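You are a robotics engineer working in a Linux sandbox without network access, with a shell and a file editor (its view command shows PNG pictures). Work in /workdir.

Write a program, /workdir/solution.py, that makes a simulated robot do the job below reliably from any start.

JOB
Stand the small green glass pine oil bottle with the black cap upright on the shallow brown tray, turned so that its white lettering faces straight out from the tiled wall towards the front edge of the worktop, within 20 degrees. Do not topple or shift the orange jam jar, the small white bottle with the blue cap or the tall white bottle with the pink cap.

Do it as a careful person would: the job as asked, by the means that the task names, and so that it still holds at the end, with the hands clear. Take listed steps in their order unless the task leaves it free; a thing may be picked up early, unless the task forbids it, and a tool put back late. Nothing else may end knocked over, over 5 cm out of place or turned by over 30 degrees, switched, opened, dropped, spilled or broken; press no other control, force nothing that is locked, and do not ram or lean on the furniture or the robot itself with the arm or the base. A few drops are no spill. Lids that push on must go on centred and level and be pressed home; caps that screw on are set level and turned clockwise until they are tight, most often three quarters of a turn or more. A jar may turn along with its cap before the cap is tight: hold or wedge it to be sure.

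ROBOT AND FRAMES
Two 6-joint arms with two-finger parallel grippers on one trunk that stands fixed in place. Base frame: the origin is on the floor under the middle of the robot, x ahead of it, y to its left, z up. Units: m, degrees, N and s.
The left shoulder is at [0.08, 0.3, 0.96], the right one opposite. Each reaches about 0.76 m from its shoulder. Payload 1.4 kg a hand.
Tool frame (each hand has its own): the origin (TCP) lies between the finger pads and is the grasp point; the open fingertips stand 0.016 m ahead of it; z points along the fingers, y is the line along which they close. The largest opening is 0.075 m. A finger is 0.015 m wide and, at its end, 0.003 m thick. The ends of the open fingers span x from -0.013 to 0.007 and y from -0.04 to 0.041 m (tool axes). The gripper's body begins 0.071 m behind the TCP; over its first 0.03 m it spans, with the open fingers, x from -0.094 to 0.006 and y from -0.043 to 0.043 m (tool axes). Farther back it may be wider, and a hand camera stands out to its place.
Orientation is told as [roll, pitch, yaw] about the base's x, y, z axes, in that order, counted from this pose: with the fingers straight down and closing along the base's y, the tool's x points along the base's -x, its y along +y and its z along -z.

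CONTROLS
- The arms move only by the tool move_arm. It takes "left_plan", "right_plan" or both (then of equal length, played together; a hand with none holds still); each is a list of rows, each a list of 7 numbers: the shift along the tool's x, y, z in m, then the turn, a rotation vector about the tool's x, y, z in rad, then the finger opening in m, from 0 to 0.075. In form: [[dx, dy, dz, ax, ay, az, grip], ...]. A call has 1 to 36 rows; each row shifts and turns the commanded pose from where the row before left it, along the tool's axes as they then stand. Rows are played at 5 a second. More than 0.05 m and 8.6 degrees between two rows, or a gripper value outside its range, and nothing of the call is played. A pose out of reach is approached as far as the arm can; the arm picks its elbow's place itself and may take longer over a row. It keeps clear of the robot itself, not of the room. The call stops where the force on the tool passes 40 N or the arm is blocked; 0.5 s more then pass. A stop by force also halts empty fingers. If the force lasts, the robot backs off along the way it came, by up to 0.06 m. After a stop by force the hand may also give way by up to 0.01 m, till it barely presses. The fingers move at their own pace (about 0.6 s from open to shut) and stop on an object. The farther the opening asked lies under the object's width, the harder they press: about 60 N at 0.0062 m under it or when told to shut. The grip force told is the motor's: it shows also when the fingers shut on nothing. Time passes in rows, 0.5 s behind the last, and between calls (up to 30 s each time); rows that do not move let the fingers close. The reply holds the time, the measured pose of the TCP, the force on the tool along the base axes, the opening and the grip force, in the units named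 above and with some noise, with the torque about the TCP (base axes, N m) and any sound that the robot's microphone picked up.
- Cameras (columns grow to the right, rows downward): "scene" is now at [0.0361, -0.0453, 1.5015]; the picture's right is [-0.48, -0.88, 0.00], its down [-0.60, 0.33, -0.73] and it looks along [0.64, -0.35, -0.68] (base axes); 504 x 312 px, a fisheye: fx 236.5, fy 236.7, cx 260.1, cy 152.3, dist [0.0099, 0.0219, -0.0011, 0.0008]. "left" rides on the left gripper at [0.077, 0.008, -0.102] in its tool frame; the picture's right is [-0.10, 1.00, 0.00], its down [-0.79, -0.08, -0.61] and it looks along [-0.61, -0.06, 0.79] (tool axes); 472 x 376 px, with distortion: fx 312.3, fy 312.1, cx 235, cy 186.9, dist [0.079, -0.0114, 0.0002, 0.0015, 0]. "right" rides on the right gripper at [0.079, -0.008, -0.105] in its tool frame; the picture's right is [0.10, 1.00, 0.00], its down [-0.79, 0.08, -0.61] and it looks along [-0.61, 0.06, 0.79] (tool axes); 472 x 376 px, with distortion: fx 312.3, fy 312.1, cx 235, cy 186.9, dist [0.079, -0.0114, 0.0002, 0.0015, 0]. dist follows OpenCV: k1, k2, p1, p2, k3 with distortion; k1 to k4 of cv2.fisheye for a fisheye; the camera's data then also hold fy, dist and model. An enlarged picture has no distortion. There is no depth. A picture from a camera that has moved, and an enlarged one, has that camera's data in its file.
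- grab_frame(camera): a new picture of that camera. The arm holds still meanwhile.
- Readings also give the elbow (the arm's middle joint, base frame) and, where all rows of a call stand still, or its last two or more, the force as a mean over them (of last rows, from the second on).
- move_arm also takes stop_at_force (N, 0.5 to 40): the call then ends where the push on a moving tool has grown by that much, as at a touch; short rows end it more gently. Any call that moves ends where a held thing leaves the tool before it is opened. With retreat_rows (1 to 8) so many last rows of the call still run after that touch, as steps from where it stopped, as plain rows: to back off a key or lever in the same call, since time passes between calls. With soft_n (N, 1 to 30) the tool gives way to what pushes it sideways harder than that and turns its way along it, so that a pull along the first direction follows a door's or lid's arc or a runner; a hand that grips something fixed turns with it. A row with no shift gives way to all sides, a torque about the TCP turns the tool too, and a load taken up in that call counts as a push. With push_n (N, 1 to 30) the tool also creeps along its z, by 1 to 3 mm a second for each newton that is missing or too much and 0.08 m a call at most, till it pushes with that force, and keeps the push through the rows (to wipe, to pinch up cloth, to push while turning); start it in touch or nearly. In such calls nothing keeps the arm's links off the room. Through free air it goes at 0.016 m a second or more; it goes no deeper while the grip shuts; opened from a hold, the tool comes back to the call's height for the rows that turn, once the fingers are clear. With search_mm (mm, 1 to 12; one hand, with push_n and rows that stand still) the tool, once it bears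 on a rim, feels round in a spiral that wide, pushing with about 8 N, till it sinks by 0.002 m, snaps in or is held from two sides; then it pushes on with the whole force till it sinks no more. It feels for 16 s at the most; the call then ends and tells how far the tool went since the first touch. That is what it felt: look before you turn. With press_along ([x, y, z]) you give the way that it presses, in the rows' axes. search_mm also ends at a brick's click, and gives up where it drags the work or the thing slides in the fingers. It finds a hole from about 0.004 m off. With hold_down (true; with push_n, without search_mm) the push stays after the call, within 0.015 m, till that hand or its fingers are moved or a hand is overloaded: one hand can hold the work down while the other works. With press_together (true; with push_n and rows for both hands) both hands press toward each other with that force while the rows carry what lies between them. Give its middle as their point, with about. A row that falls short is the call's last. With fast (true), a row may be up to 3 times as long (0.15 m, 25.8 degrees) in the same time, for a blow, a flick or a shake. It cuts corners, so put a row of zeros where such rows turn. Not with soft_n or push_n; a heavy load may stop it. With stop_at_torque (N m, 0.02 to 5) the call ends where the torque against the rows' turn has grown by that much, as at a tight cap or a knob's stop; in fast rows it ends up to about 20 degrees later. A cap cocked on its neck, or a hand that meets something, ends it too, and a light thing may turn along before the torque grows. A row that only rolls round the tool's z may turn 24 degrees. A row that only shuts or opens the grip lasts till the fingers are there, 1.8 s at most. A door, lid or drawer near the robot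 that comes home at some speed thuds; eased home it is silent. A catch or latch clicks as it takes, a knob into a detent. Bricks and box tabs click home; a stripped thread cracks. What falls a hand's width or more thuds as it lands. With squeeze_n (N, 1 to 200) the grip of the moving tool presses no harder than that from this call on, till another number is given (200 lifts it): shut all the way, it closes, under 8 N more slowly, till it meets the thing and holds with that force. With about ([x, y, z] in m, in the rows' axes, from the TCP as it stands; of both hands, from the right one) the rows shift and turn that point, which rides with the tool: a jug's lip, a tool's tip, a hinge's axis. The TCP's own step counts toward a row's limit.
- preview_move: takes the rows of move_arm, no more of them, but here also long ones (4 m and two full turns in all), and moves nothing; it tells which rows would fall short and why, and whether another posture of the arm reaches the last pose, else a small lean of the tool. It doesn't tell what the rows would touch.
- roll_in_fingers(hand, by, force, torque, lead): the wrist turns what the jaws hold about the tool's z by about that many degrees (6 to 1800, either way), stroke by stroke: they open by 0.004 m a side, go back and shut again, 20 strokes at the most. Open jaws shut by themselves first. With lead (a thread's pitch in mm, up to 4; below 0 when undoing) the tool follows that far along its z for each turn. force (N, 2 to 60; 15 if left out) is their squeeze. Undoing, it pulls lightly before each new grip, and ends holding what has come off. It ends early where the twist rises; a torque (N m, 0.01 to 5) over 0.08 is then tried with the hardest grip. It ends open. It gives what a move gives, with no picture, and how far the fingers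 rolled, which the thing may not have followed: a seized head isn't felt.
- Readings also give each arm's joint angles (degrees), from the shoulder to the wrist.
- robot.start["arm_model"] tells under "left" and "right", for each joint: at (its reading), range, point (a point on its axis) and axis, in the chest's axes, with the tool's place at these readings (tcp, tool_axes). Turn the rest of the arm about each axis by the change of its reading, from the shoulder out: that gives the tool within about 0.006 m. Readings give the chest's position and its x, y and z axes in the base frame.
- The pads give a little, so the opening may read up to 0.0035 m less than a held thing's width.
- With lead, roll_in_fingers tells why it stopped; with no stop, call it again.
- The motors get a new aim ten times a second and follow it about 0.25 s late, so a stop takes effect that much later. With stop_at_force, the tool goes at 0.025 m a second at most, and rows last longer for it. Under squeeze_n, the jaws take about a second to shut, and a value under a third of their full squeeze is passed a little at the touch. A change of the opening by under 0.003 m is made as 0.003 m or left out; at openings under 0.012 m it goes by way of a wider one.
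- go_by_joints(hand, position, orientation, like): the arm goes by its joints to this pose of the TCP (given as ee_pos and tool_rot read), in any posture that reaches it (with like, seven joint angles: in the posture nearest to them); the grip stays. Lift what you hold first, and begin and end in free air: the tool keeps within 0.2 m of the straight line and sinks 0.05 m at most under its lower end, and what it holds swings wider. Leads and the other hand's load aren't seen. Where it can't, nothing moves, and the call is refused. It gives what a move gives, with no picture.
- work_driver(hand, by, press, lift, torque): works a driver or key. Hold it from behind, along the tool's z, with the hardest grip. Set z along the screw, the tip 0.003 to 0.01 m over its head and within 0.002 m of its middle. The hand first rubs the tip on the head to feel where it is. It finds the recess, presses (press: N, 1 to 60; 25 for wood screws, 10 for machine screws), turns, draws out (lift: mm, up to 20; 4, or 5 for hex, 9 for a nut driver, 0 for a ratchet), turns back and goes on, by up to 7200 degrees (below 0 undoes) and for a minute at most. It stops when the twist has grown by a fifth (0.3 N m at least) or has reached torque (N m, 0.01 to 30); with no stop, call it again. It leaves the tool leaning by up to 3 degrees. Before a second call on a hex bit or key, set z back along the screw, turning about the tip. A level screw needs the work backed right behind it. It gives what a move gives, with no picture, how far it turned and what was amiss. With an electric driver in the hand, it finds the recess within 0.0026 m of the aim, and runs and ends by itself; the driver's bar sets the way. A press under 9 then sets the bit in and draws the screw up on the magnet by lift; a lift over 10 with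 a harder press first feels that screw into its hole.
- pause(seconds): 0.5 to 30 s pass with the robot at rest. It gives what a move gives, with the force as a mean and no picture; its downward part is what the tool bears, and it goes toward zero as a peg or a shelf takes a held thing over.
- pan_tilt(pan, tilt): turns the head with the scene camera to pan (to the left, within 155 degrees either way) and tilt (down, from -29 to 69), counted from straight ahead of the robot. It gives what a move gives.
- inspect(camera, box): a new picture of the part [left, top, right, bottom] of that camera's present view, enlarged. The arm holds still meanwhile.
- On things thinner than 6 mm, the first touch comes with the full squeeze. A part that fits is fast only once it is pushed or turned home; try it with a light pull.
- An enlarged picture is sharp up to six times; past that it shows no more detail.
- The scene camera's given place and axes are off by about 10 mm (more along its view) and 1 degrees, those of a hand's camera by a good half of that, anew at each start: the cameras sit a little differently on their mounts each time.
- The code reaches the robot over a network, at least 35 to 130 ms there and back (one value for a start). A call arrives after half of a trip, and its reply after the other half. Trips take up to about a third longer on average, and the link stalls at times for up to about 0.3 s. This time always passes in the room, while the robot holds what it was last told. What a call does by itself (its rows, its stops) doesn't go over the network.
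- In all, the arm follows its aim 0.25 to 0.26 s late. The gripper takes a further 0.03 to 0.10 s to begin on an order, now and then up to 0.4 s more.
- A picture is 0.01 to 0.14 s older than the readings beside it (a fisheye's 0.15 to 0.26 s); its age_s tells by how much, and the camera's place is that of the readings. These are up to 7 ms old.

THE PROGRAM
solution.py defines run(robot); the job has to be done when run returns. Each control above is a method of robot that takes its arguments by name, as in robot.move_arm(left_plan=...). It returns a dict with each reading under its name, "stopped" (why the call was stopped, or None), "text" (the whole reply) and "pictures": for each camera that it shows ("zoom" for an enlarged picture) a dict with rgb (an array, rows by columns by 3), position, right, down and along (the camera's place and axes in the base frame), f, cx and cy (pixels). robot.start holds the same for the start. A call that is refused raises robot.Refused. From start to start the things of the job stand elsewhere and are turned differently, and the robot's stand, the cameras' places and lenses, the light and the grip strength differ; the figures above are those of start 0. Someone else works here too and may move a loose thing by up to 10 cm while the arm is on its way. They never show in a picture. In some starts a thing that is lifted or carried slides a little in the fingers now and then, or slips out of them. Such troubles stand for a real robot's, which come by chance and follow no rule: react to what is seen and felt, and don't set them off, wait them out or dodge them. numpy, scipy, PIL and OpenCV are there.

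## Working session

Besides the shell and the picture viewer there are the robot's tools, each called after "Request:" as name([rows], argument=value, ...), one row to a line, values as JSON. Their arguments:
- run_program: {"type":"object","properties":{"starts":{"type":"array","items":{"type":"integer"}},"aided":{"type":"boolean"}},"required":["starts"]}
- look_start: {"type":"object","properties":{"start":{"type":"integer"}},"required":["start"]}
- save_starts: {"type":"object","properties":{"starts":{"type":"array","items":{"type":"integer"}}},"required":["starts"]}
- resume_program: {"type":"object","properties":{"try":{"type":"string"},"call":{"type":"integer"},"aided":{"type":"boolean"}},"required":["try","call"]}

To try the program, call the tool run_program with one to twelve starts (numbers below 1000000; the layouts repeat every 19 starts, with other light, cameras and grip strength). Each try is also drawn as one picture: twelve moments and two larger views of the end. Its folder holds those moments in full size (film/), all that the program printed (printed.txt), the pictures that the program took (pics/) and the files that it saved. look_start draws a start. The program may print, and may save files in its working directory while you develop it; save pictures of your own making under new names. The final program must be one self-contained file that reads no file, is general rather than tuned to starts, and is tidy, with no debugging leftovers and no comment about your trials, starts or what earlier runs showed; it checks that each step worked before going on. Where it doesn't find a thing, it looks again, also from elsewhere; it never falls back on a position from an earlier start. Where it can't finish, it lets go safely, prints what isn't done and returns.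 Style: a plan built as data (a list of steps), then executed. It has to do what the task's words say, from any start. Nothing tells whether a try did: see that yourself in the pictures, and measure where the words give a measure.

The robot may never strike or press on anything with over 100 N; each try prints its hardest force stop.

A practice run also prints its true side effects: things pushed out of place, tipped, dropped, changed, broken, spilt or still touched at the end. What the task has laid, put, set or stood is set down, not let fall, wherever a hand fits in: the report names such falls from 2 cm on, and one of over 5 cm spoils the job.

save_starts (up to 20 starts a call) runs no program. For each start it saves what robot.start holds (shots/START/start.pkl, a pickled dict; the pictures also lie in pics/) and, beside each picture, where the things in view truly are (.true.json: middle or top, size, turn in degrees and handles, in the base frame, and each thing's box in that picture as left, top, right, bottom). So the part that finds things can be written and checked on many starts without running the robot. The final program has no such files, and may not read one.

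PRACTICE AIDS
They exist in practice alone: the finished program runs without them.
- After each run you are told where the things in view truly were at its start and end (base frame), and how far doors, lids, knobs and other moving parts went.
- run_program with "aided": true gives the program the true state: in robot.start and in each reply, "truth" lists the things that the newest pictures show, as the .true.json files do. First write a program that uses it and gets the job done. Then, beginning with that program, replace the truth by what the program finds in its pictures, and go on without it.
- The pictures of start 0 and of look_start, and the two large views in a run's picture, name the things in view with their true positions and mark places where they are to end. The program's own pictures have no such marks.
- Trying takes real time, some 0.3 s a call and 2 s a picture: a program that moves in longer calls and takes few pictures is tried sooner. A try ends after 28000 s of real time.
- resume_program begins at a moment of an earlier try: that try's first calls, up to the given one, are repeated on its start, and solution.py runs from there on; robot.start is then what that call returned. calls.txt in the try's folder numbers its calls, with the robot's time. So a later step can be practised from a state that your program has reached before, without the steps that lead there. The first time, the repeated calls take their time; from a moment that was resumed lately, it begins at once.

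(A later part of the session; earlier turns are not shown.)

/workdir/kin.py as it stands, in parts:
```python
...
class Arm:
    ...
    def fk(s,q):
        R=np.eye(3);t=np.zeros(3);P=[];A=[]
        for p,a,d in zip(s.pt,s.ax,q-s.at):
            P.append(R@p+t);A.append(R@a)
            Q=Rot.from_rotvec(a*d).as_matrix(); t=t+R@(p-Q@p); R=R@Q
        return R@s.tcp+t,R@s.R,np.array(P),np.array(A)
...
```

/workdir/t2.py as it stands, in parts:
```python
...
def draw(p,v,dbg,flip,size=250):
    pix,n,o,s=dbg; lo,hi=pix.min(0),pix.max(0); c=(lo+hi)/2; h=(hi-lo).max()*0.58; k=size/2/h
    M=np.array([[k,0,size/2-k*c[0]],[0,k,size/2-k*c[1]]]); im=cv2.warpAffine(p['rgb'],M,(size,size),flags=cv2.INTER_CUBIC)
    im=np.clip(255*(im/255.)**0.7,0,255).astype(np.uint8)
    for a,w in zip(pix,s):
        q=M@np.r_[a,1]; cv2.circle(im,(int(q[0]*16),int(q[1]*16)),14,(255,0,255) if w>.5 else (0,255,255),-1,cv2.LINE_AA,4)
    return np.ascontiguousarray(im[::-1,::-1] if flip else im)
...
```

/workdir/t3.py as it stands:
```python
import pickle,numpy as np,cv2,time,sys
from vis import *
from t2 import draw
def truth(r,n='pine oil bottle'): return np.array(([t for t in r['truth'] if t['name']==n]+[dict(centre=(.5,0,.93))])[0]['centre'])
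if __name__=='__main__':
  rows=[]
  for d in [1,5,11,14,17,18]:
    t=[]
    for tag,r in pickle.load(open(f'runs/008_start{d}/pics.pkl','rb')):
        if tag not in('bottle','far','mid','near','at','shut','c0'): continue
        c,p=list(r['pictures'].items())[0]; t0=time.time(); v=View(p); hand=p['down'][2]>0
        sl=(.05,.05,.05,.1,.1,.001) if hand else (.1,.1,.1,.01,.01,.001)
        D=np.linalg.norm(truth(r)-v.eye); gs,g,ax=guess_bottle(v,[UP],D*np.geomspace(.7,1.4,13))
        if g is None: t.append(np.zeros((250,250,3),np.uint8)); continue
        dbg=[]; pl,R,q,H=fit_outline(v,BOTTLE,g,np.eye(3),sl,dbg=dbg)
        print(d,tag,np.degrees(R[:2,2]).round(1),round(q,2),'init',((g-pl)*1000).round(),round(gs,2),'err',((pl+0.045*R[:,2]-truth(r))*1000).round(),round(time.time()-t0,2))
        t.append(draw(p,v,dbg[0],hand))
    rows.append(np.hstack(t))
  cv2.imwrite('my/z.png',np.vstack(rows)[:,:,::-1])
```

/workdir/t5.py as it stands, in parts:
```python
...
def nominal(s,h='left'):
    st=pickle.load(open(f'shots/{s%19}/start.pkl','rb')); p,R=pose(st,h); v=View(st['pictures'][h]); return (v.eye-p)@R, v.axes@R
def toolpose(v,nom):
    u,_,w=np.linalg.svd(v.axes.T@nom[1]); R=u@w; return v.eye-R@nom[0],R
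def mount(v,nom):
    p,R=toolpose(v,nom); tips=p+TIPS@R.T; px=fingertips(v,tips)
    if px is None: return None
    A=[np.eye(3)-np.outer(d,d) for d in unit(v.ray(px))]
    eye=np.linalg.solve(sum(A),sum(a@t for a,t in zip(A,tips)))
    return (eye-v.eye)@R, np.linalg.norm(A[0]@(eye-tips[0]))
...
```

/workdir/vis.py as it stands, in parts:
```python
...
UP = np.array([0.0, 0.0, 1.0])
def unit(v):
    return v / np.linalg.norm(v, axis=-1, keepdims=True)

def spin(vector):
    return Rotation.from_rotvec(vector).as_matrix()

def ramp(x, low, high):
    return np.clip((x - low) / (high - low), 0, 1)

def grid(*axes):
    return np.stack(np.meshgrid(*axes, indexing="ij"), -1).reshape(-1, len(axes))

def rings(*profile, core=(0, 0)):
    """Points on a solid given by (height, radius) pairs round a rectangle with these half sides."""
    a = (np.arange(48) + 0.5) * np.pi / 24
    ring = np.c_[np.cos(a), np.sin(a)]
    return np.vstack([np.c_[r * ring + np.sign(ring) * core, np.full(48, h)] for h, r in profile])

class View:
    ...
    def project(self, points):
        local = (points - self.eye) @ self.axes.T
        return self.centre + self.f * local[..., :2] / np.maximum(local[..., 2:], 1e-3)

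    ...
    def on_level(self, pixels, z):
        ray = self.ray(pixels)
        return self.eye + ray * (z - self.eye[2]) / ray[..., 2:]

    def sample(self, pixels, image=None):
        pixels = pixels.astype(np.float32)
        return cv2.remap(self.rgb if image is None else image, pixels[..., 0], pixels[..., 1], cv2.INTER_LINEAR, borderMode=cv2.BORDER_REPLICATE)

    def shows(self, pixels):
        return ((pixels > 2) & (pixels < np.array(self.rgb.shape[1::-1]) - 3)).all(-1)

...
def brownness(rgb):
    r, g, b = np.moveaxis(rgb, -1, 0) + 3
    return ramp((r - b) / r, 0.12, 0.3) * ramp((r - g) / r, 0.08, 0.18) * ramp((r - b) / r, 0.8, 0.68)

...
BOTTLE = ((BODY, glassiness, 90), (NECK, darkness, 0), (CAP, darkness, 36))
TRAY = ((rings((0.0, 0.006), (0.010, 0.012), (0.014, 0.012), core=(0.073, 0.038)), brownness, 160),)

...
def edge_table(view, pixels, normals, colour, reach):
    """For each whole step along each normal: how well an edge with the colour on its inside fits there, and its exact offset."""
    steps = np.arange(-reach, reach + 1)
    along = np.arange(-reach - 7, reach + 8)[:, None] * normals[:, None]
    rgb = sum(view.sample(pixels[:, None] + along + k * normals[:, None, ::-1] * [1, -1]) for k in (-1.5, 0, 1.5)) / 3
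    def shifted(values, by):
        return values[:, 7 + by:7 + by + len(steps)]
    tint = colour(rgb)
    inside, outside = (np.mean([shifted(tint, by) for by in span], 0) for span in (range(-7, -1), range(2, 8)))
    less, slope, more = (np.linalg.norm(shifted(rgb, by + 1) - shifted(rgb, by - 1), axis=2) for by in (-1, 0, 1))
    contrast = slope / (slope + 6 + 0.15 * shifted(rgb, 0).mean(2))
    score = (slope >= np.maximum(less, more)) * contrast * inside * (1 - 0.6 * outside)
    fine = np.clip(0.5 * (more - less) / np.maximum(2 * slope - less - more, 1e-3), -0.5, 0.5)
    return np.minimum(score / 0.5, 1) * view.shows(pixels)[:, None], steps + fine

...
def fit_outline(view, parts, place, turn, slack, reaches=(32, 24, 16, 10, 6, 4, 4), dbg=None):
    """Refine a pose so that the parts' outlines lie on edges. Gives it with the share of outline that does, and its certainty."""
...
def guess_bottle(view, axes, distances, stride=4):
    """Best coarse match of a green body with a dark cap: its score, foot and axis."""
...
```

```bash
cd /workdir && cat >> vis.py <<'E'

def blobs(mask, least):
    count, labels, stats, _ = cv2.connectedComponentsWithStats(mask.astype(np.uint8))
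    return [np.argwhere(labels == k)[:, ::-1].astype(float) for k in range(1, count) if stats[k, 4] >= least]

def guess_trays(view, level):
    """Places and turns of tray-sized brown patches on a level, the best match first."""
    reach = view.on_level(view.centre, level)[:2]
    flat = reach + 0.004 * grid(np.arange(-100, 100), np.arange(-100, 100))
    pixels = view.project(np.c_[flat, np.full(len(flat), level + 0.012)]).reshape(200, 200, 2)
    plan = view.sample(pixels, brownness(view.rgb)) * view.shows(pixels)
    found = []
    for angle in np.radians(np.arange(0, 180, 10)):
        own = np.abs(0.004 * grid(np.arange(-30, 31), np.arange(-30, 31)) @ spin(angle * UP)[:2, :2]) - (0.085, 0.05)
        inner, ring = own.max(1) < 0, (own.max(1) > 0) & (own.max(1) < 0.016)
        match = cv2.filter2D(plan, -1, (inner / inner.sum() - ring / ring.sum()).reshape(61, 61), borderType=cv2.BORDER_CONSTANT)
        found.append((match.max(), np.r_[flat[match.argmax()], level], spin(angle * UP)))
    return max(found, key=lambda x: x[0])
E
cat > t6.py <<'E'
import pickle,numpy as np,cv2,time,sys
from vis import *
from t3 import truth
from t2 import draw
from t5 import *
from kin import Arm
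def skew(v): return np.cross(np.eye(3),v)
rows=[]
for d in [1,5,11,14,17,18]:
    P=dict(pickle.load(open(f'runs/008_start{d}/pics.pkl','rb'))); nom=nominal(d); L=pickle.load(open(f'runs/008_start{d}/log.pkl','rb'))
    arm=Arm(pickle.load(open(f'shots/{d}/start.pkl','rb')),'left')
    off=mount(View(P['wall']['pictures']['zoom']),nom)[0]; t=[]
    v=View(P['all']['pictures']['zoom']); t0=time.time(); sc,g,R=guess_trays(v,0.93); print('guess',round(sc,2),g.round(3),time.time()-t0)
    p=P['tray']['pictures']['zoom']; v=View(p); dbg=[]
    T,RT,q,H=fit_outline(v,TRAY,g,R,(.03,.03,.03,.015,.015,.1),dbg=dbg); t.append(draw(p,v,dbg[0],False))
    print(d,'scene tray',T.round(4),np.degrees(Rotation.from_matrix(RT).as_euler('xyz')).round(1),round(q,2))
    v=View(P['bottle']['pictures']['zoom']); gs,g,ax=guess_bottle(v,[UP],[np.linalg.norm(truth(P['bottle'])-v.eye)])
    B,RB,q,H=fit_outline(v,BOTTLE,g,np.eye(3),(.1,.1,.1,.01,.01,.001)); print('   bottle',B.round(4),end=' '); B=v.on_level(v.project(B),T[2]); print(B.round(4),'rel',(B-T).round(4))
    th=np.zeros(12); C=np.diag(np.r_[[.035]*6,[.012]*3,[.017]*3]**2)
    for tag in ('high','far','mid','near','at','c1','c2','c3'):
        p=P[tag]['pictures']['zoom']; v=View(p); tp,tR=toolpose(v,nom); v.eye=v.eye+tR@off
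        r=min(L,key=lambda l:np.linalg.norm(l[3]['left_ee_pos']-tp))[3]; qq=np.radians(r['left_joint angles'])[arm.idx]; _,_,pts,ax=arm.fk(qq)
        O,RO,parts=(T,RT,TRAY) if tag[0] in 'hc' else (B,np.eye(3),BOTTLE)
        A=np.c_[np.vstack([np.cross(ax,O-pts).T,ax.T]),np.eye(6)]; A[:3,9:]=-skew(O-T)
        e=A@th; guess=O-e[:3]; Rg=spin(-e[3:])@RO
        if tag=='high':
            sc,guess,_=guess_trays(v,guess[2])
        if tag=='far':
            gs,guess,_=guess_bottle(v,[UP],np.linalg.norm(guess-v.eye)*np.geomspace(.9,1.1,3))
        dbg=[]; S=A@C@A.T; sl=np.sqrt(np.diag(S))+np.r_[[.008]*3,[.03]*3]
        if parts is BOTTLE: sl[5]=.001
        pl,R,q,H=fit_outline(v,parts,guess,Rg,sl,dbg=dbg)
        if tag[0] in 'hc': t.append(draw(p,v,dbg[0],True))
        z=np.r_[O-pl,Rotation.from_matrix(RO@R.T).as_rotvec()]
        N=np.linalg.inv(H/4+1e-3*np.eye(6))+np.diag(np.r_[[.002]*3,[.01]*3]**2)
        print('  ',tag,round(q,2),'z',(z[:3]*1000).round(),np.degrees(z[3:]).round(1),'innov',((z-e)[:3]*1000).round(),np.degrees((z-e)[3:]).round(1),'sd',(np.sqrt(np.diag(N))*np.r_[[1000]*3,[57]*3]).round(1)[:5])
        if tag[0]!='c':
            K=C@A.T@np.linalg.inv(S+N); th=th+K@(z-e); C=C-K@A@C
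    print('   dq',np.degrees(th[:6]).round(1),(th[6:9]*1000).round(),np.degrees(th[9:]).round(1))
    rows.append(np.hstack(t))
cv2.imwrite('my/z.png',np.vstack(rows)[:,:,::-1])
E
python t6.py
```

```text
guess 0.73 [ 0.478 -0.027  0.93 ] 0.05345296859741211
1 scene tray [ 0.4827 -0.0284  0.9325] [-2.1 -0.2 91.2] 0.64
   bottle [0.6635 0.1649 0.9031] [0.6333 0.1572 0.9325] rel [0.1507 0.1857 0.    ]
   high 0.76 z [-14.   1.  -6.] [-0.2 -0.5  0.9] innov [-14.   1.  -6.] [-0.2 -0.5  0.9] sd [3.5 4.7 4.6 1.5 2. ]
   far 0.75 z [-46.  17.  24.] [ 2.  -0.2  0.6] innov [-32.  13.  29.] [ 2.  -0.5 -0. ] sd [11.4  2.5  2.7  1.7 15.1]
   mid 0.75 z [-47.   9.  21.] [ 2.  -0.1  3.8] innov [-14.   0.   3.] [-0.2 -0.1 -0. ] sd [9.7 2.4 2.1 1.4 9. ]
   near 0.7 z [-48.   7.  19.] [1.7 1.1 4.4] innov [-8.  2.  1.] [-0.5  1.7  0. ] sd [5.6 2.4 2.1 2.1 5.2]
   at 0.62 z [-52.   4.  18.] [0.9 2.8 4.5] innov [-10.   2.   1.] [-1.4  3.7  0. ] sd [3.3 2.1 2.  1.4 3.1]
   c1 0.32 z [-28.  12.  12.] [ 1.  -1.8  3. ] innov [ 3. 13.  2.] [-1.1 -1.4 -1.8] sd [11.2 14.6  3.7  1.3  1.2]
   c2 0.37 z [-28. -12.  13.] [ 2.2 -2.5  6.1] innov [  4. -12.   2.] [ 0.1 -2.1  1.3] sd [2.7 3.3 2.2 0.8 1.1]
   c3 0.47 z [-22.   2.  14.] [ 1.5 -1.4  2.6] innov [12.  2.  1.] [-0.3 -0.8 -2.3] sd [2.4 2.3 2.2 0.8 1.2]
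   dq [ 0.3 -0.2  1.  -1.3  3.6  1. ] [-41.  -4.  16.] [0.9 0.3 1.7]
guess 0.74 [ 0.497 -0.037  0.93 ] 0.045664310455322266
5 scene tray [ 0.4977 -0.039   0.9233] [ 1.5  0.1 89.3] 0.62
   bottle [0.6909 0.1499 0.9003] [0.6664 0.1445 0.9233] rel [0.1687 0.1835 0.    ]
   high 0.71 z [-34.  -3. -16.] [-0.1  6.2 -4.2] innov [-34.  -3. -16.] [-0.1  6.2 -4.2] sd [4.  4.9 4.8 1.6 2.1]
   far 0.75 z [-14.  -2. -14.] [ 4.3  4.5 -3.8] innov [ 1.  8. 21.] [ 2.6 -0.1 -0.1] sd [10.1  2.6  2.9 12.3 18.3]
   mid 0.7 z [-15.  -3. -10.] [ 3.7  5.4 -2. ] innov [4. 2. 3.] [0.7 1.  0. ] sd [ 6.3  2.3  2.3  5.  10.8]
   near 0.65 z [-15.  -2.  -7.] [ 3.3  5.9 -2.1] innov [0. 2. 0.] [0.2 1.2 0. ] sd [5.1 2.4 2.1 6.6 6.6]
   at 0.6 z [-16.  -1.  -4.] [ 3.   5.4 -2.3] innov [-1.  2. -1.] [-0.1  0.7  0. ] sd [3.4 2.1 2.1 2.2 3.7]
   c1 0.32 z [-26.  17. -10.] [ 1.4  3.8 -3.6] innov [-5. 14. -3.] [-1.7  0.1 -1.3] sd [13.5 19.   5.1  1.9  1.1]
   c2 0.33 z [-23.   6.  -9.] [ 2.5  3.3 -2.5] innov [-4.  3. -2.] [-0.7 -0.3 -0.2] sd [4.9 6.  2.9 1.1 1.1]
   c3 0.36 z [-19.   7.  -9.] [ 3.3  3.4 -3. ] innov [-2.  3. -2.] [-0.5  0.  -0.7] sd [2.8 2.3 2.3 1.3 2.1]
   dq [ 0.6  0.9 -0.7  4.1 -0.8 -1.5] [-0.  1.  9.] [ 1.1  0.2 -0.2]
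guess 0.72 [ 0.497 -0.05   0.93 ] 0.04649162292480469
11 scene tray [ 0.4999 -0.0527  0.933 ] [-1.7 -0.2 89.8] 0.68
   bottle [0.6836 0.1349 0.9049] [0.6537 0.129  0.933 ] rel [0.1538 0.1818 0.    ]
   high 0.12 z [ -1. -63.   4.] [ 0.   0.  -0.4] innov [ -1. -63.   4.] [ 0.   0.  -0.4] sd [49.7 26.7 74.2 26.3 30. ]
   far 0.76 z [-30. -38.  69.] [-7.3 -0.9 -3.6] innov [-32.  28.  68.] [-4.1 -0.8  0. ] sd [11.4  2.5  2.8  2.9 22.6]
   mid 0.74 z [-39. -29.  60.] [-6.  -4.   1.9] innov [-12.  12.  -3.] [-2.4  0.1 -0.1] sd [12.7  2.2  2.1  4.2 13.5]
   near 0.73 z [-41. -31.  52.] [-6.5 -3.3  0.9] innov [-5.  2. -5.] [-1.7  2.3 -0.2] sd [ 6.9  2.3  2.1  4.7 10. ]
   at 0.31 z [-54. -34.  56.] [-5.1 -6.6  0.9] innov [-8. -3.  7.] [ 0.1 -0.6  0. ] sd [4.5 2.3 3.1 6.9 7.5]
   c1 0.22 z [-34. -42.  56.] [-5.  -4.9  1. ] innov [ 6. -6. -2.] [ 0.1 -2.7 -0.3] sd [12.7  9.3  4.   0.9  2.1]
   c2 0.0 z [-46. -38.  58.] [-5.5 -1.7  0.2] innov [-0. -0.  2.] [-0.1 -0.1 -0. ] sd [31622.8 31136.9  6234.2  1796.2  1801.3]
   c3 0.0 z [-61. -48.  51.] [-5.6 -1.9  1.3] innov [ 0.  0. -0.] [ 0. -0.  0.] sd [31622.8 31622.8 31622.8  1802.5  1802.5]
   dq [ 2.1 -0.9 -5.4  1.1 -0.6  5.4] [-45.  -4.   6.] [ 1.  -0.5  1.6]
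guess 0.69 [ 0.498 -0.037  0.93 ] 0.0457763671875
14 scene tray [ 0.4989 -0.0394  0.9394] [-2.  -0.4 89.3] 0.65
   bottle [0.682  0.1478 0.9166] [0.6573 0.1423 0.9394] rel [0.1583 0.1817 0.    ]
   high 0.38 z [15.  9.  2.] [ 3.3 -2.1  2.7] innov [15.  9.  2.] [ 3.3 -2.1  2.7] sd [5.9 9.3 9.7 2.8 3.3]
   far 0.79 z [-17.   9.   1.] [ 2.7 -1.1  1.7] innov [-26.   3.  -7.] [1.9 0.3 0. ] sd [15.6  3.   2.2  1.7 13.7]
   mid 0.76 z [-20.   2.   5.] [ 2.5 -0.5  2.6] innov [-19.  -6.   6.] [1.5 0.5 0. ] sd [ 9.5  2.6  2.1  1.6 11.4]
   near 0.7 z [-21.  -1.   8.] [1.6 2.  4. ] innov [-11.  -1.   6.] [0.2 2.9 0.1] sd [5.8 2.3 2.1 2.5 6.5]
   at 0.67 z [-25.  -3.   9.] [1.2 3.8 4.6] innov [-15.   3.   5.] [-0.6  4.8  0.1] sd [3.8 2.2 2.1 1.8 3.9]
   c1 0.25 z [ 8. -4. -1.] [2.6 0.9 5.2] innov [10.  6.  3.] [ 0.8  1.8 -0.1] sd [205.  161.   95.5  28.3  49.2]
   c2 0.31 z [-8. -6.  1.] [-1.3  1.2  3.7] innov [-4.  3.  4.] [-3.   2.1 -1.6] sd [3.9 7.3 2.8 1.1 1.1]
   c3 0.34 z [-5.  6.  4.] [1.3 2.3 0. ] innov [ 1. 14.  4.] [-0.1  3.4 -5.3] sd [2.9 2.7 2.3 1.  1.7]
   dq [-0.4 -1.4  4.  -3.3  3.6  0.6] [-12. -22.   8.] [0.4 0.3 1.7]
guess 0.67 [ 0.512 -0.038  0.93 ] 0.046738624572753906
17 scene tray [ 0.5068 -0.0395  0.9388] [ 0.7  0.3 89.5] 0.64
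   bottle [0.6987 0.1484 0.9194] [0.677  0.1437 0.9388] rel [0.1702 0.1832 0.    ]
   high 0.73 z [  2. -16.   8.] [-4.5  6.4  0. ] innov [  2. -16.   8.] [-4.5  6.4  0. ] sd [3.9 5.  5.  1.6 2. ]
   far 0.73 z [-8. -1. 16.] [-1.9  4.4 -1.2] innov [-17.  13.  36.] [ 1.8  1.1 -0.1] sd [14.3  2.5  2.4  9.6 15.1]
   mid 0.74 z [-3. -5. 17.] [-1.4  2.3  2. ] innov [0. 1. 6.] [ 0.4  0.3 -0. ] sd [ 7.9  2.4  2.2  4.1 10.2]
   near 0.7 z [-3. -6. 18.] [-1.7  3.2  2. ] innov [-1.  1.  2.] [-0.1  1.1 -0. ] sd [7.2 2.2 2.1 2.5 8.7]
   at 0.62 z [-7. -7. 21.] [-1.9  2.   2.1] innov [-5.  1.  2.] [-0.3 -0.1  0. ] sd [3.6 2.2 2.1 2.2 3.4]
   c1 0.32 z [ 0.  5. 21.] [-3.5  4.2 -0.9] innov [ 1. 13. -3.] [-2.6  0.3 -3.3] sd [11.9 15.9  4.   1.2  1.3]
   c2 0.29 z [ -5. -18.  22.] [0.4 4.8 1.6] innov [ -2. -10.  -0.] [ 1.1  0.6 -0.7] sd [3.  5.1 2.6 1.  1.4]
   c3 0.44 z [-1.  3. 18.] [-2.1  4.2 -0.1] innov [ 3. 10. -1.] [-1.6  0.2 -2.5] sd [2.4 2.6 2.2 0.8 1.2]
   dq [-0.1 -0.2 -0.7  2.3  0.   3.4] [ 2. -6. 18.] [0.7 0.8 0.3]
guess 0.73 [ 0.483 -0.04   0.93 ] 0.041929006576538086
18 scene tray [ 0.4866 -0.0422  0.9226] [-1.3 -0.1 90.5] 0.64
   bottle [0.6743 0.1475 0.8955] [0.6463 0.1412 0.9226] rel [0.1596 0.1835 0.    ]
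   high 0.28 z [-358.    4.   16.] [-2.1  5.1  1.5] innov [-358.    4.   16.] [-2.1  5.1  1.5] sd [713.8 246.1 364.9  21.8  69.6]
   far 0.69 z [-43.  -4.  -1.] [  3.4   6.1 -10.8] innov [ 89.  76. 104.] [ 0.8  0.6 -0. ] sd [14.4  2.7  2.6 14.8 16.4]
   mid 0.43 z [-131.  -21.   26.] [ 3.3 -3.  -1.5] innov [18. 10. 15.] [-2.9 -0.  -0.1] sd [16.8  4.8  2.7  7.2 20.4]
   near 0.39 z [-139.  -22.   37.] [ 3.5 -2.7 -4.8] innov [6. 3. 1.] [-2.8 -0.5 -0.1] sd [17.4  3.3  3.   6.3 20.8]
   at 0.38 z [-157.  -24.   50.] [ 3.3 -3.4 -5.6] innov [-9. -2.  3.] [-2.4 -1.2 -0.1] sd [14.9  3.3  3.   9.7 20.1]
   c1 0.17 z [-140.  -10.   15.] [  2.1 -11.9  -3.9] innov [13.  2. 22.] [-3.1 -8.6  1.5] sd [32.4 82.4 10.9  7.7  2.8]
   c2 0.16 z [-143.  -13.   26.] [ 4.1 -6.4 -5.8] innov [ 9. -2. 32.] [-1.4 -2.9 -0.4] sd [30.7 53.3 14.6  9.7  3.2]
   c3 0.35 z [-132.    4.   19.] [ 1.8 -6.5 -2.7] innov [16. 11. 25.] [-4.3 -2.7  2.7] sd [10.6  8.6  3.8  2.   1.5]
   dq [ 5.1 -8.2 -6.8 20.7 -0.9 -1.7] [-80.  10. -71.] [ 2.7 -8.   1.5]
```

View /workdir/my/z.png

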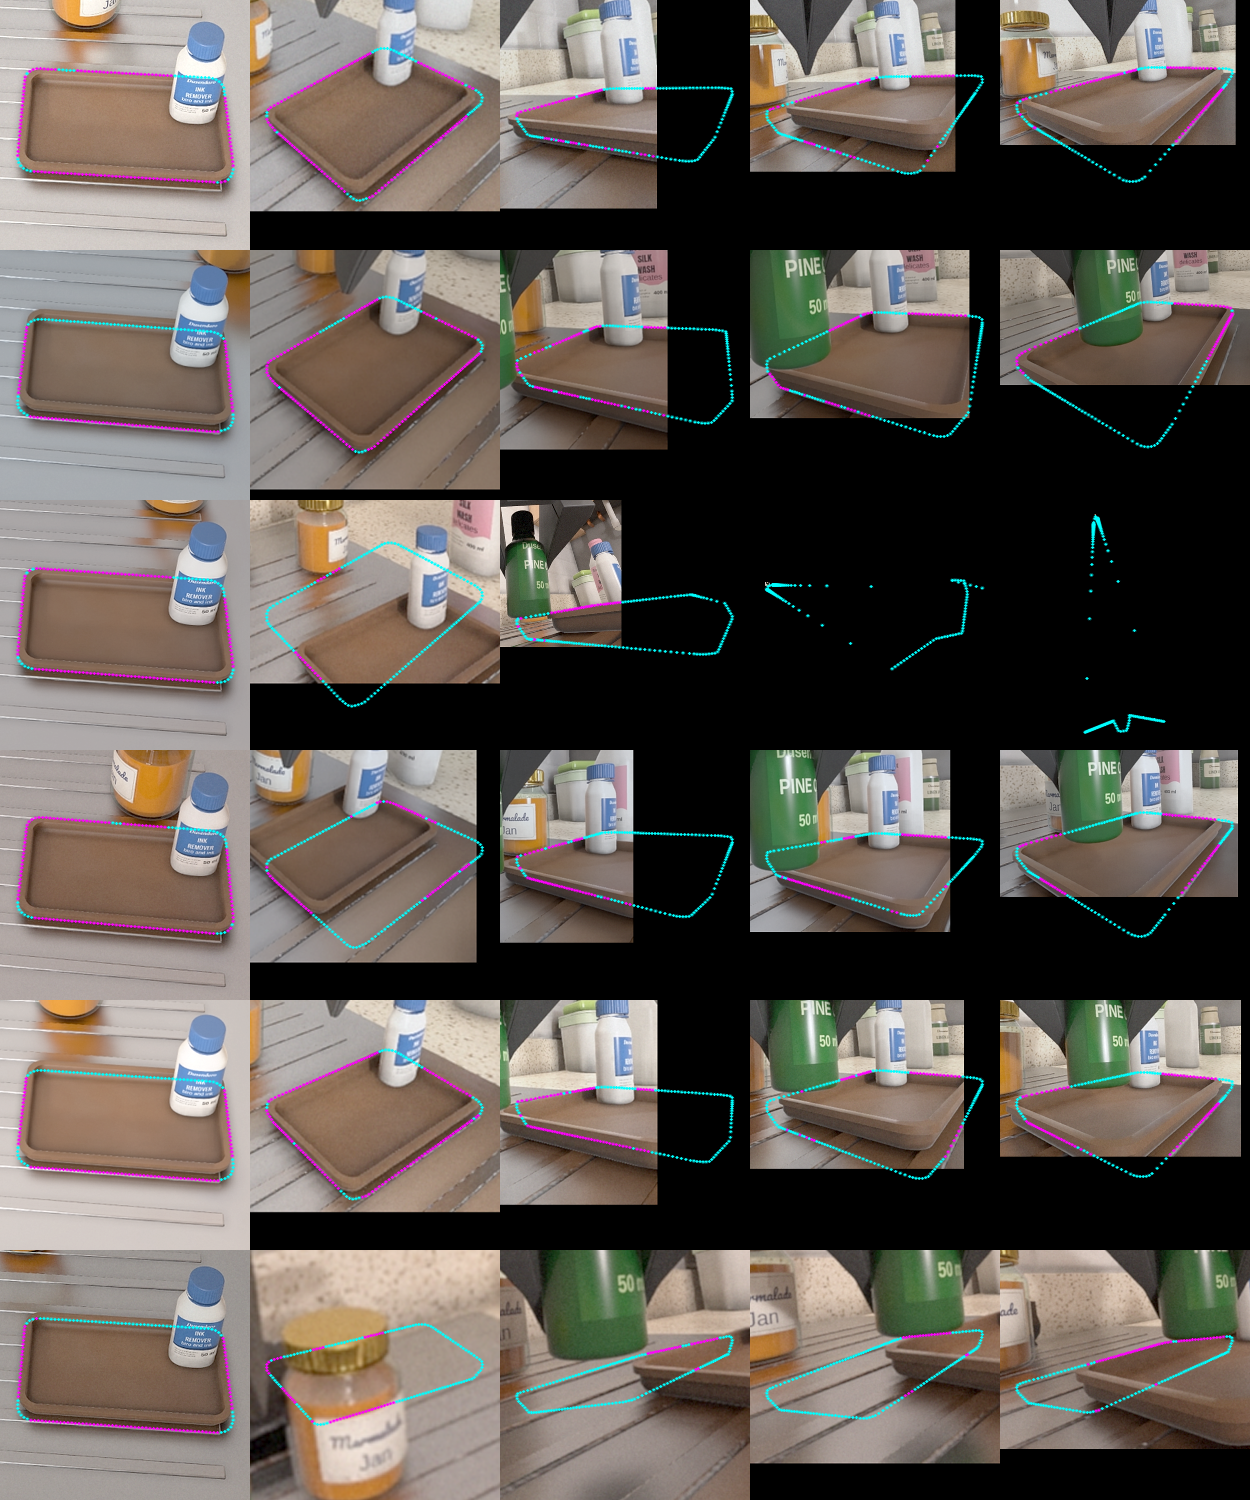

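```bash
cd /workdir && cat > t7.py <<'E'
import pickle,numpy as np,cv2
from vis import *
t=[]
for d in [5,14,17]:
    P=dict(pickle.load(open(f'runs/008_start{d}/pics.pkl','rb')))
    v=View(P['bottle']['pictures']['zoom']); gs,g,ax=guess_bottle(v,[UP],[0.87])
    B,RB,q,H=fit_outline(v,BOTTLE,g,np.eye(3),(.1,.1,.1,.01,.01,.001)); B=v.on_level(v.project(B),0.914)
    v=View(P['tray']['pictures']['zoom']); c=B+[-0.16,-0.19,0.014]
    g=grid(np.arange(0.07,-0.07,-0.00025),np.arange(0.1,-0.1,-0.00025)); im=v.sample(v.project(c+np.c_[g,0*g[:,0]]).reshape(561 if len(g)%561==0 else 560,-1,2))
    im=np.clip(255*(im/255.)**0.7,0,255).astype(np.uint8)
    for k in range(0,800,40): im[::8,k]=(0,0,255)
    for k in range(0,560,40): im[k,::8]=(0,0,255)
    t.append(im)
P=dict(pickle.load(open(f'runs/008_start1/pics.pkl','rb'))); im=P['c2']['pictures']['zoom']['rgb'][::-1,::-1][190:376,206:472]
t.append(cv2.resize(im,t[0].shape[1::-1],interpolation=cv2.INTER_CUBIC))
cv2.imwrite('my/z.png',np.vstack([np.hstack(t[:2]),np.hstack(t[2:])])[:,:,::-1])
E
python t7.py
```

```text
(no output)
```

View /workdir/my/z.png

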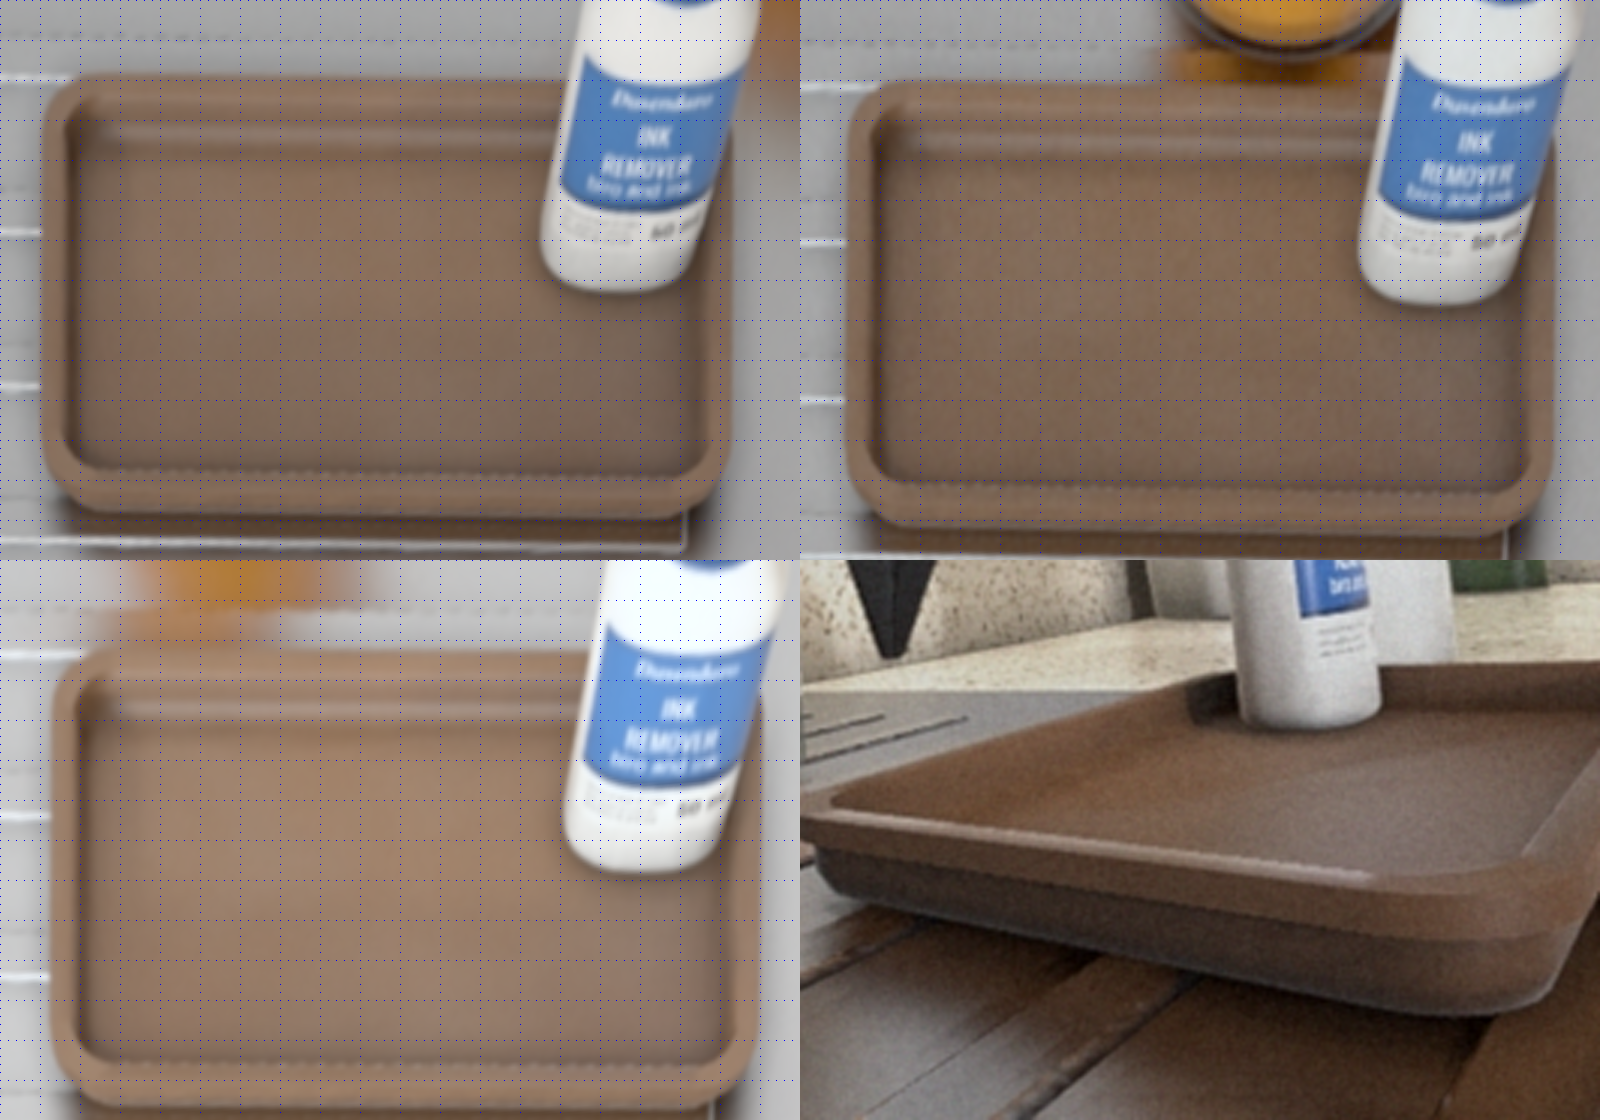

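```bash
cd /workdir && python - <<'E'
s=open('vis.py').read()
s=s.replace("rings((0.0, 0.006), (0.010, 0.012), (0.014, 0.012), core=(0.073, 0.038))","rings((0.009, 0.0155), (0.0125, 0.016), (0.014, 0.0145), core=(0.0715, 0.0365))")
open('vis.py','w').write(s)
s=open('t6.py').read()
s=s.replace("('high','far','mid','near','at','c1','c2','c3')","('far','mid','near','high','c1','c2','c3')").replace("""        if tag=='high':
            sc,guess,_=guess_trays(v,guess[2])
""","").replace("(.03,.03,.03,.015,.015,.1)","(.03,.03,.03,.01,.01,.1)").replace(",'sd',(np.sqrt(np.diag(N))*np.r_[[1000]*3,[57]*3]).round(1)[:5]","").replace("; print('guess',round(sc,2),g.round(3),time.time()-t0)","")
open('t6.py','w').write(s)
E
python t6.py
```

```text
1 scene tray [ 0.4944 -0.0295  0.9181] [-1.4 -0.3 91.2] 0.69
   bottle [0.6635 0.1649 0.9031] [0.6481 0.161  0.9181] rel [0.1537 0.1905 0.    ]
   far 0.76 z [-31.  21.   9.] [ 2.1 -1.7 -0. ] innov [-31.  21.   9.] [ 2.1 -1.7 -0. ]
   mid 0.75 z [-33.  13.   6.] [1.9 0.5 1.3] innov [-7. -4. -5.] [0.2 0.1 0. ]
   near 0.71 z [-34.  11.   5.] [1.7 1.7 2.5] innov [-4. -0. -2.] [-0.2  1.8  0. ]
   high 0.79 z [-16.  16.  -5.] [ 2.7 -1.3  2.6] innov [ 5. -4.  0.] [-0.  -0.8  0.8]
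   c1 0.38 z [-20.  10.  -2.] [ 1.3 -1.8  3.3] innov [-0.  5.  1.] [-0.6 -1.4 -0. ]
   c2 0.5 z [-20.  10.  -1.] [ 1.3 -1.8  2.8] innov [1. 4. 1.] [-0.5 -1.2 -0.6]
   c3 0.5 z [-34.  13.   2.] [ 1.7 -3.3  4. ] innov [-11.   7.   2.] [ 0.  -2.6  0.7]
   dq [ 0.2 -0.3  0.8 -0.3  3.   0.3] [-26.  -0.   4.] [ 0.3 -0.1  1. ]
5 scene tray [ 0.5167 -0.0402  0.9116] [-1.8 -0.5 89.5] 0.67
   bottle [0.6909 0.1499 0.9003] [0.6789 0.1473 0.9116] rel [0.1621 0.1875 0.    ]
   far 0.75 z [  2.   2. -25.] [ 4.6  0.2 -0. ] innov [  2.   2. -25.] [ 4.6  0.2 -0. ]
   mid 0.69 z [ -2.   0. -21.] [ 3.8  4.  -0.9] innov [ 0. -0.  3.] [0.6 1.4 0. ]
   near 0.64 z [ -2.   1. -18.] [ 3.3  5.2 -1.2] innov [-1.  1.  2.] [0.1 2.1 0.1]
   high 0.69 z [-13.  -2. -27.] [ 0.3  4.6 -4.4] innov [-2. -6. -5.] [-2.3  1.8 -2.2]
   c1 0.35 z [ -5.  16. -22.] [ 1.7  0.8 -4. ] innov [ 1. 11. -3.] [-1.4 -2.3 -1.8]
   c2 0.3 z [ -3.   2. -20.] [ 3.9  0.3 -2.4] innov [ 2. -3. -1.] [ 0.7 -2.6 -0.2]
   c3 0.36 z [ -1.   8. -20.] [ 3.8  0.1 -2.9] innov [ 2.  2. -1.] [ 0.1 -2.7 -0.6]
   dq [ 0.3  1.   0.7  2.3 -0.5 -1.9] [11. -0.  4.] [ 0.8  0.2 -0.5]
11 scene tray [ 0.512  -0.0544  0.9185] [-1.2 -0.2 89.8] 0.7
   bottle [0.6836 0.1349 0.9049] [0.6691 0.1321 0.9185] rel [0.1571 0.1865 0.    ]
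   far 0.75 z [-17. -36.  55.] [-7.9 -0.4 -0. ] innov [-17. -36.  55.] [-7.9 -0.4 -0. ]
   mid 0.74 z [-22. -26.  46.] [-6.1 -4.6 -1.4] innov [-12.   2.  -8.] [-0.8  0.5 -0.1]
   near 0.74 z [-23. -27.  36.] [-6.2 -6.6 -0.8] innov [-6. -1. -7.] [-0.8  0.  -0. ]
   high 0.49 z [ 17. -33.  50.] [ -4.5 -10.5   3.6] innov [20.  1.  5.] [ 0.4 -4.2  2.6]
   c1 0.41 z [-12. -10.  44.] [-6.5 -6.9  0.8] innov [ 7. 19.  5.] [-0.3  0.9 -0.1]
   c2 0.0 z [-24. -30.  38.] [-6.9 -7.3  0.6] innov [0. 0. 0.] [-0.  0. -0.]
   c3 0.0 z [ -4. -48.  35.] [-7.1 -7.3  1. ] innov [-0.  0. -0.] [ 0.  0. -0.]
   dq [ 1.5 -1.6 -0.4 -7.3  0.3  2. ] [-33.  -6.  -3.] [-1.3 -0.2  1.3]
14 scene tray [ 0.5039 -0.0407  0.9245] [-0.7 -0.2 89.2] 0.62
   bottle [0.682  0.1478 0.9166] [0.6733 0.1459 0.9245] rel [0.1694 0.1866 0.    ]
   far 0.8 z [ -1.  12. -14.] [ 2.7 -0.8 -0. ] innov [ -1.  12. -14.] [ 2.7 -0.8 -0. ]
   mid 0.78 z [ -7.   5. -10.] [2.1 2.5 0.5] innov [-3. -6.  3.] [0.2 1.  0. ]
   near 0.73 z [-7.  2. -7.] [1.5 4.4 1.2] innov [-2. -1.  2.] [-0.3  2.4  0. ]
   high 0.8 z [-20.  11. -14.] [2.6 4.1 1.3] innov [-13.   1.  -1.] [0.3 1.7 0.5]
   c1 0.38 z [-9.  2. -8.] [1.5 4.5 0.2] innov [-2. -1.  0.] [-0.6  0.6 -0.6]
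   c2 0.43 z [-11.   5.  -8.] [1.9 4.  0.9] innov [-4.  1.  1.] [-0.4  0.1  0.1]
   c3 0.41 z [ -4.  15. -10.] [ 1.1  4.4 -0.2] innov [ 4.  8. -0.] [-1.6  0.8 -1.1]
   dq [ 0.4 -0.1 -0.   4.2  1.2  1.1] [ 8. -1.  2.] [ 0.7 -0.2 -0.3]
17 scene tray [ 0.5189 -0.0408  0.9243] [ 0.4  0.2 89.6] 0.64
   bottle [0.6987 0.1484 0.9194] [0.6932 0.1472 0.9243] rel [0.1743 0.188  0.    ]
   far 0.76 z [14.  4.  1.] [-1.1 -0.6  0. ] innov [14.  4.  1.] [-1.1 -0.6  0. ]
   mid 0.74 z [15. -1.  3.] [-1.2  0.3  0.6] innov [ 2. -5.  3.] [-0.4  0.8 -0. ]
   near 0.7 z [14. -2.  4.] [-1.6  2.1  1. ] innov [-0. -1.  2.] [-0.5  2.4 -0. ]
   high 0.75 z [  8. -10.   1.] [-3.4  5.6  0.7] innov [ -8. -10.  -3.] [-3.   5.  -0.8]
   c1 0.39 z [ 5. -1.  8.] [-1.6  3.5 -0. ] innov [-7.  2. -4.] [-0.7 -1.  -1.4]
   c2 0.42 z [8. 8. 7.] [-2.6  4.3 -1.6] innov [-3. 10. -4.] [-1.9 -0.4 -3. ]
   c3 0.4 z [10. -1.  4.] [-1.6  3.9  0.2] innov [-0.  0. -3.] [-1.2 -0.7 -1.2]
   dq [-0.5  0.4 -1.1  3.  -0.6  3. ] [17. -4. 12.] [ 0.4  0.6 -0.3]
18 scene tray [ 0.5054 -0.0436  0.9082] [-1.4 -0.2 90.5] 0.7
   bottle [0.6743 0.1475 0.8955] [0.6612 0.1445 0.9082] rel [0.1557 0.1881 0.    ]
   far 0.71 z [-19.  -0. -15.] [ 3.  -1.1 -0. ] innov [-19.  -0. -15.] [ 3.  -1.1 -0. ]
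   mid 0.67 z [-20.  -3. -13.] [ 2.3  2.3 -0.8] innov [-0. -1. -0.] [ 0.3  0.2 -0. ]
   near 0.64 z [-20.  -3. -11.] [ 2.1  3.6 -0.7] innov [-1.  1.  0.] [-0.   1.4  0. ]
   high 0.76 z [-11.  -8. -24.] [ 0.6  2.4 -1.2] innov [ 14. -10.  -9.] [-1.3  0.5  0.1]
   c1 0.36 z [-12.  -4. -16.] [ 1.6 -0.4  0.3] innov [4. 0. 0.] [-0.7 -2.4 -0.3]
   c2 0.45 z [-10.  11. -15.] [ 0.7 -0.4 -1.2] innov [ 6. 15.  1.] [-1.7 -2.2 -1.8]
   c3 0.48 z [ -4.  11. -14.] [ 1.1 -0.4 -1.2] innov [11. 14.  1.] [-1.5 -2.  -1.8]
   dq [ 0.4  0.7  1.6  0.1  0.8 -0.4] [-8. -7.  4.] [0.8 0.1 0.6]
```

View /workdir/my/z.png

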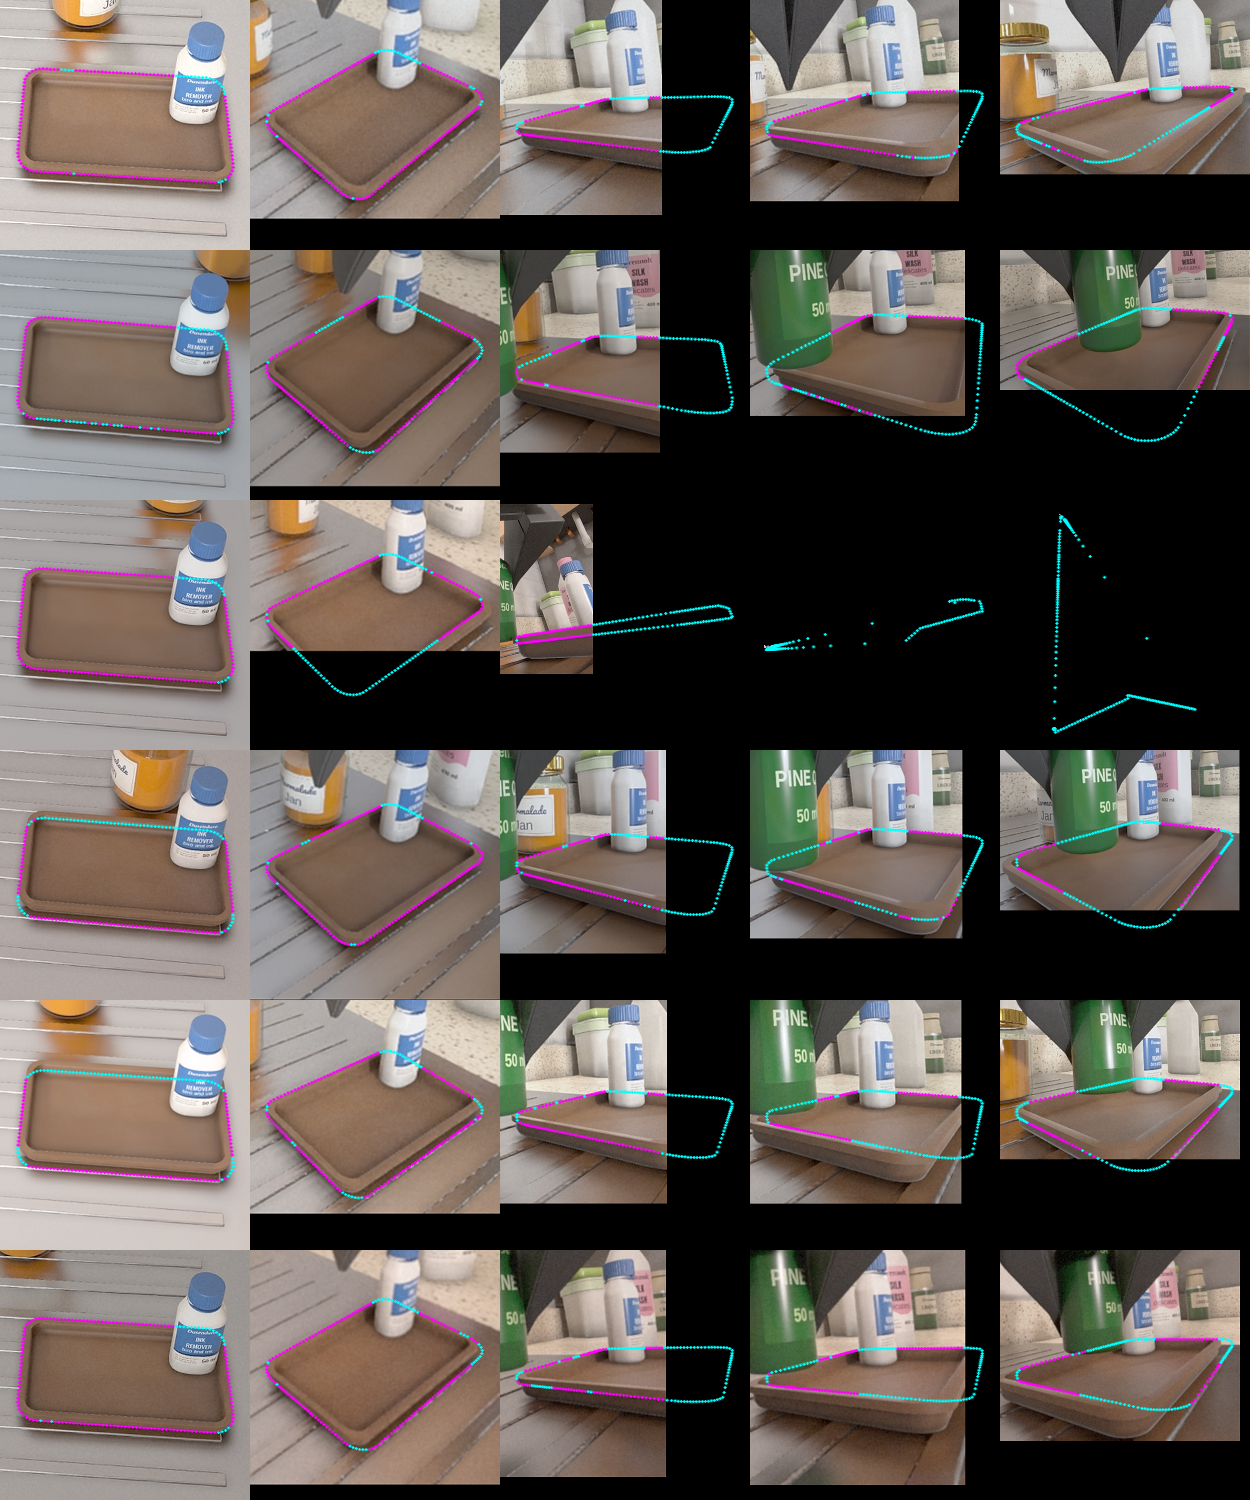

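```bash
cd /workdir && python - <<'E'
s=open('vis.py').read()
s=s.replace("core=(0.0715, 0.0365)","core=(0.072, 0.0368)")
s=s.replace("""    score = (slope >= np.maximum(less, more)) * contrast * inside * (1 - 0.6 * outside)""","""    mirrored = ramp(normals @ unit(view.axes[:2, 2]), -0.3, -0.7)[:, None]
    score = (slope >= np.maximum(less, more)) * contrast * inside * (1 - 0.6 * np.maximum(outside, mirrored))""")
open('vis.py','w').write(s)
E
python t6.py | grep -v "^   c[123]" | cut -c1-110 | grep -v "dq\|mid\|near\|far"; python - <<'E'
import pickle,numpy as np,cv2
from vis import *
t=[]
for d in (1,5,11,14,17,18):
    r=dict(pickle.load(open(f'/workdir/runs/008_start{d}/pics.pkl','rb')))['all']; t.append(np.clip(View(r['pictures']['zoom']).rgb,0,255).astype(np.uint8)[60:400])
cv2.imwrite('/workdir/my/z.png',np.vstack([np.hstack(t[:3]),np.hstack(t[3:])])[:,:,::-1]); print(r['pictures']['zoom']['f'])
E
```

```text
1 scene tray [ 0.497  -0.0297  0.9148] [-1.4 -0.2 91.2] 0.68
   bottle [0.6634 0.1649 0.9031] [0.6515 0.1619 0.9148] rel [0.1546 0.1916 0.    ]
   high 0.64 z [-15.  17.  -7.] [ 2.7 -1.3  2.6] innov [ 4. -3.  1.] [ 0.  -1.   0.8]
5 scene tray [ 0.5194 -0.0405  0.9083] [-1.8 -0.5 89.5] 0.66
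   bottle [0.691  0.1499 0.9002] [0.6824 0.148  0.9083] rel [0.163  0.1885 0.    ]
   high 0.56 z [-20.   6. -21.] [ 1.9  3.3 -3.3] innov [-13.   2.   2.] [-0.7  0.3 -1.2]
11 scene tray [ 0.5146 -0.0548  0.9153] [-1.2 -0.2 89.8] 0.69
   bottle [0.682  0.1346 0.9064] [0.6725 0.1327 0.9153] rel [0.1579 0.1875 0.    ]
   high 0.47 z [ 19. -32.  48.] [ -4.6 -10.6   3.5] innov [18.  1.  5.] [ 0.2 -4.8  2.5]
14 scene tray [ 0.5133 -0.041   0.9223] [-1.5 -0.5 89.3] 0.65
   bottle [0.682  0.1478 0.9165] [0.6758 0.1464 0.9223] rel [0.1625 0.1874 0.    ]
   high 0.64 z [-11.  12. -15.] [2.9 3.3 1.4] innov [-7.  2.  0.] [0.6 0.8 0.5]
17 scene tray [ 0.5215 -0.0411  0.9211] [ 0.3  0.1 89.6] 0.54
   bottle [0.6985 0.1484 0.9196] [0.6968 0.148  0.9211] rel [0.1752 0.1891 0.    ]
   high 0.63 z [ 1. -1.  7.] [-1.8  4.1  1.6] innov [-19.  -2.   6.] [-1.2  3.4  0.1]
18 scene tray [ 0.508  -0.0439  0.9048] [-1.4 -0.2 90.5] 0.69
   bottle [0.6743 0.1475 0.8954] [0.6646 0.1453 0.9048] rel [0.1566 0.1892 0.    ]
   high 0.62 z [-18.   1. -18.] [ 2.3  1.1 -0.1] innov [ 4. -1. -1.] [ 0.4 -1.   1.1]
375.6
```

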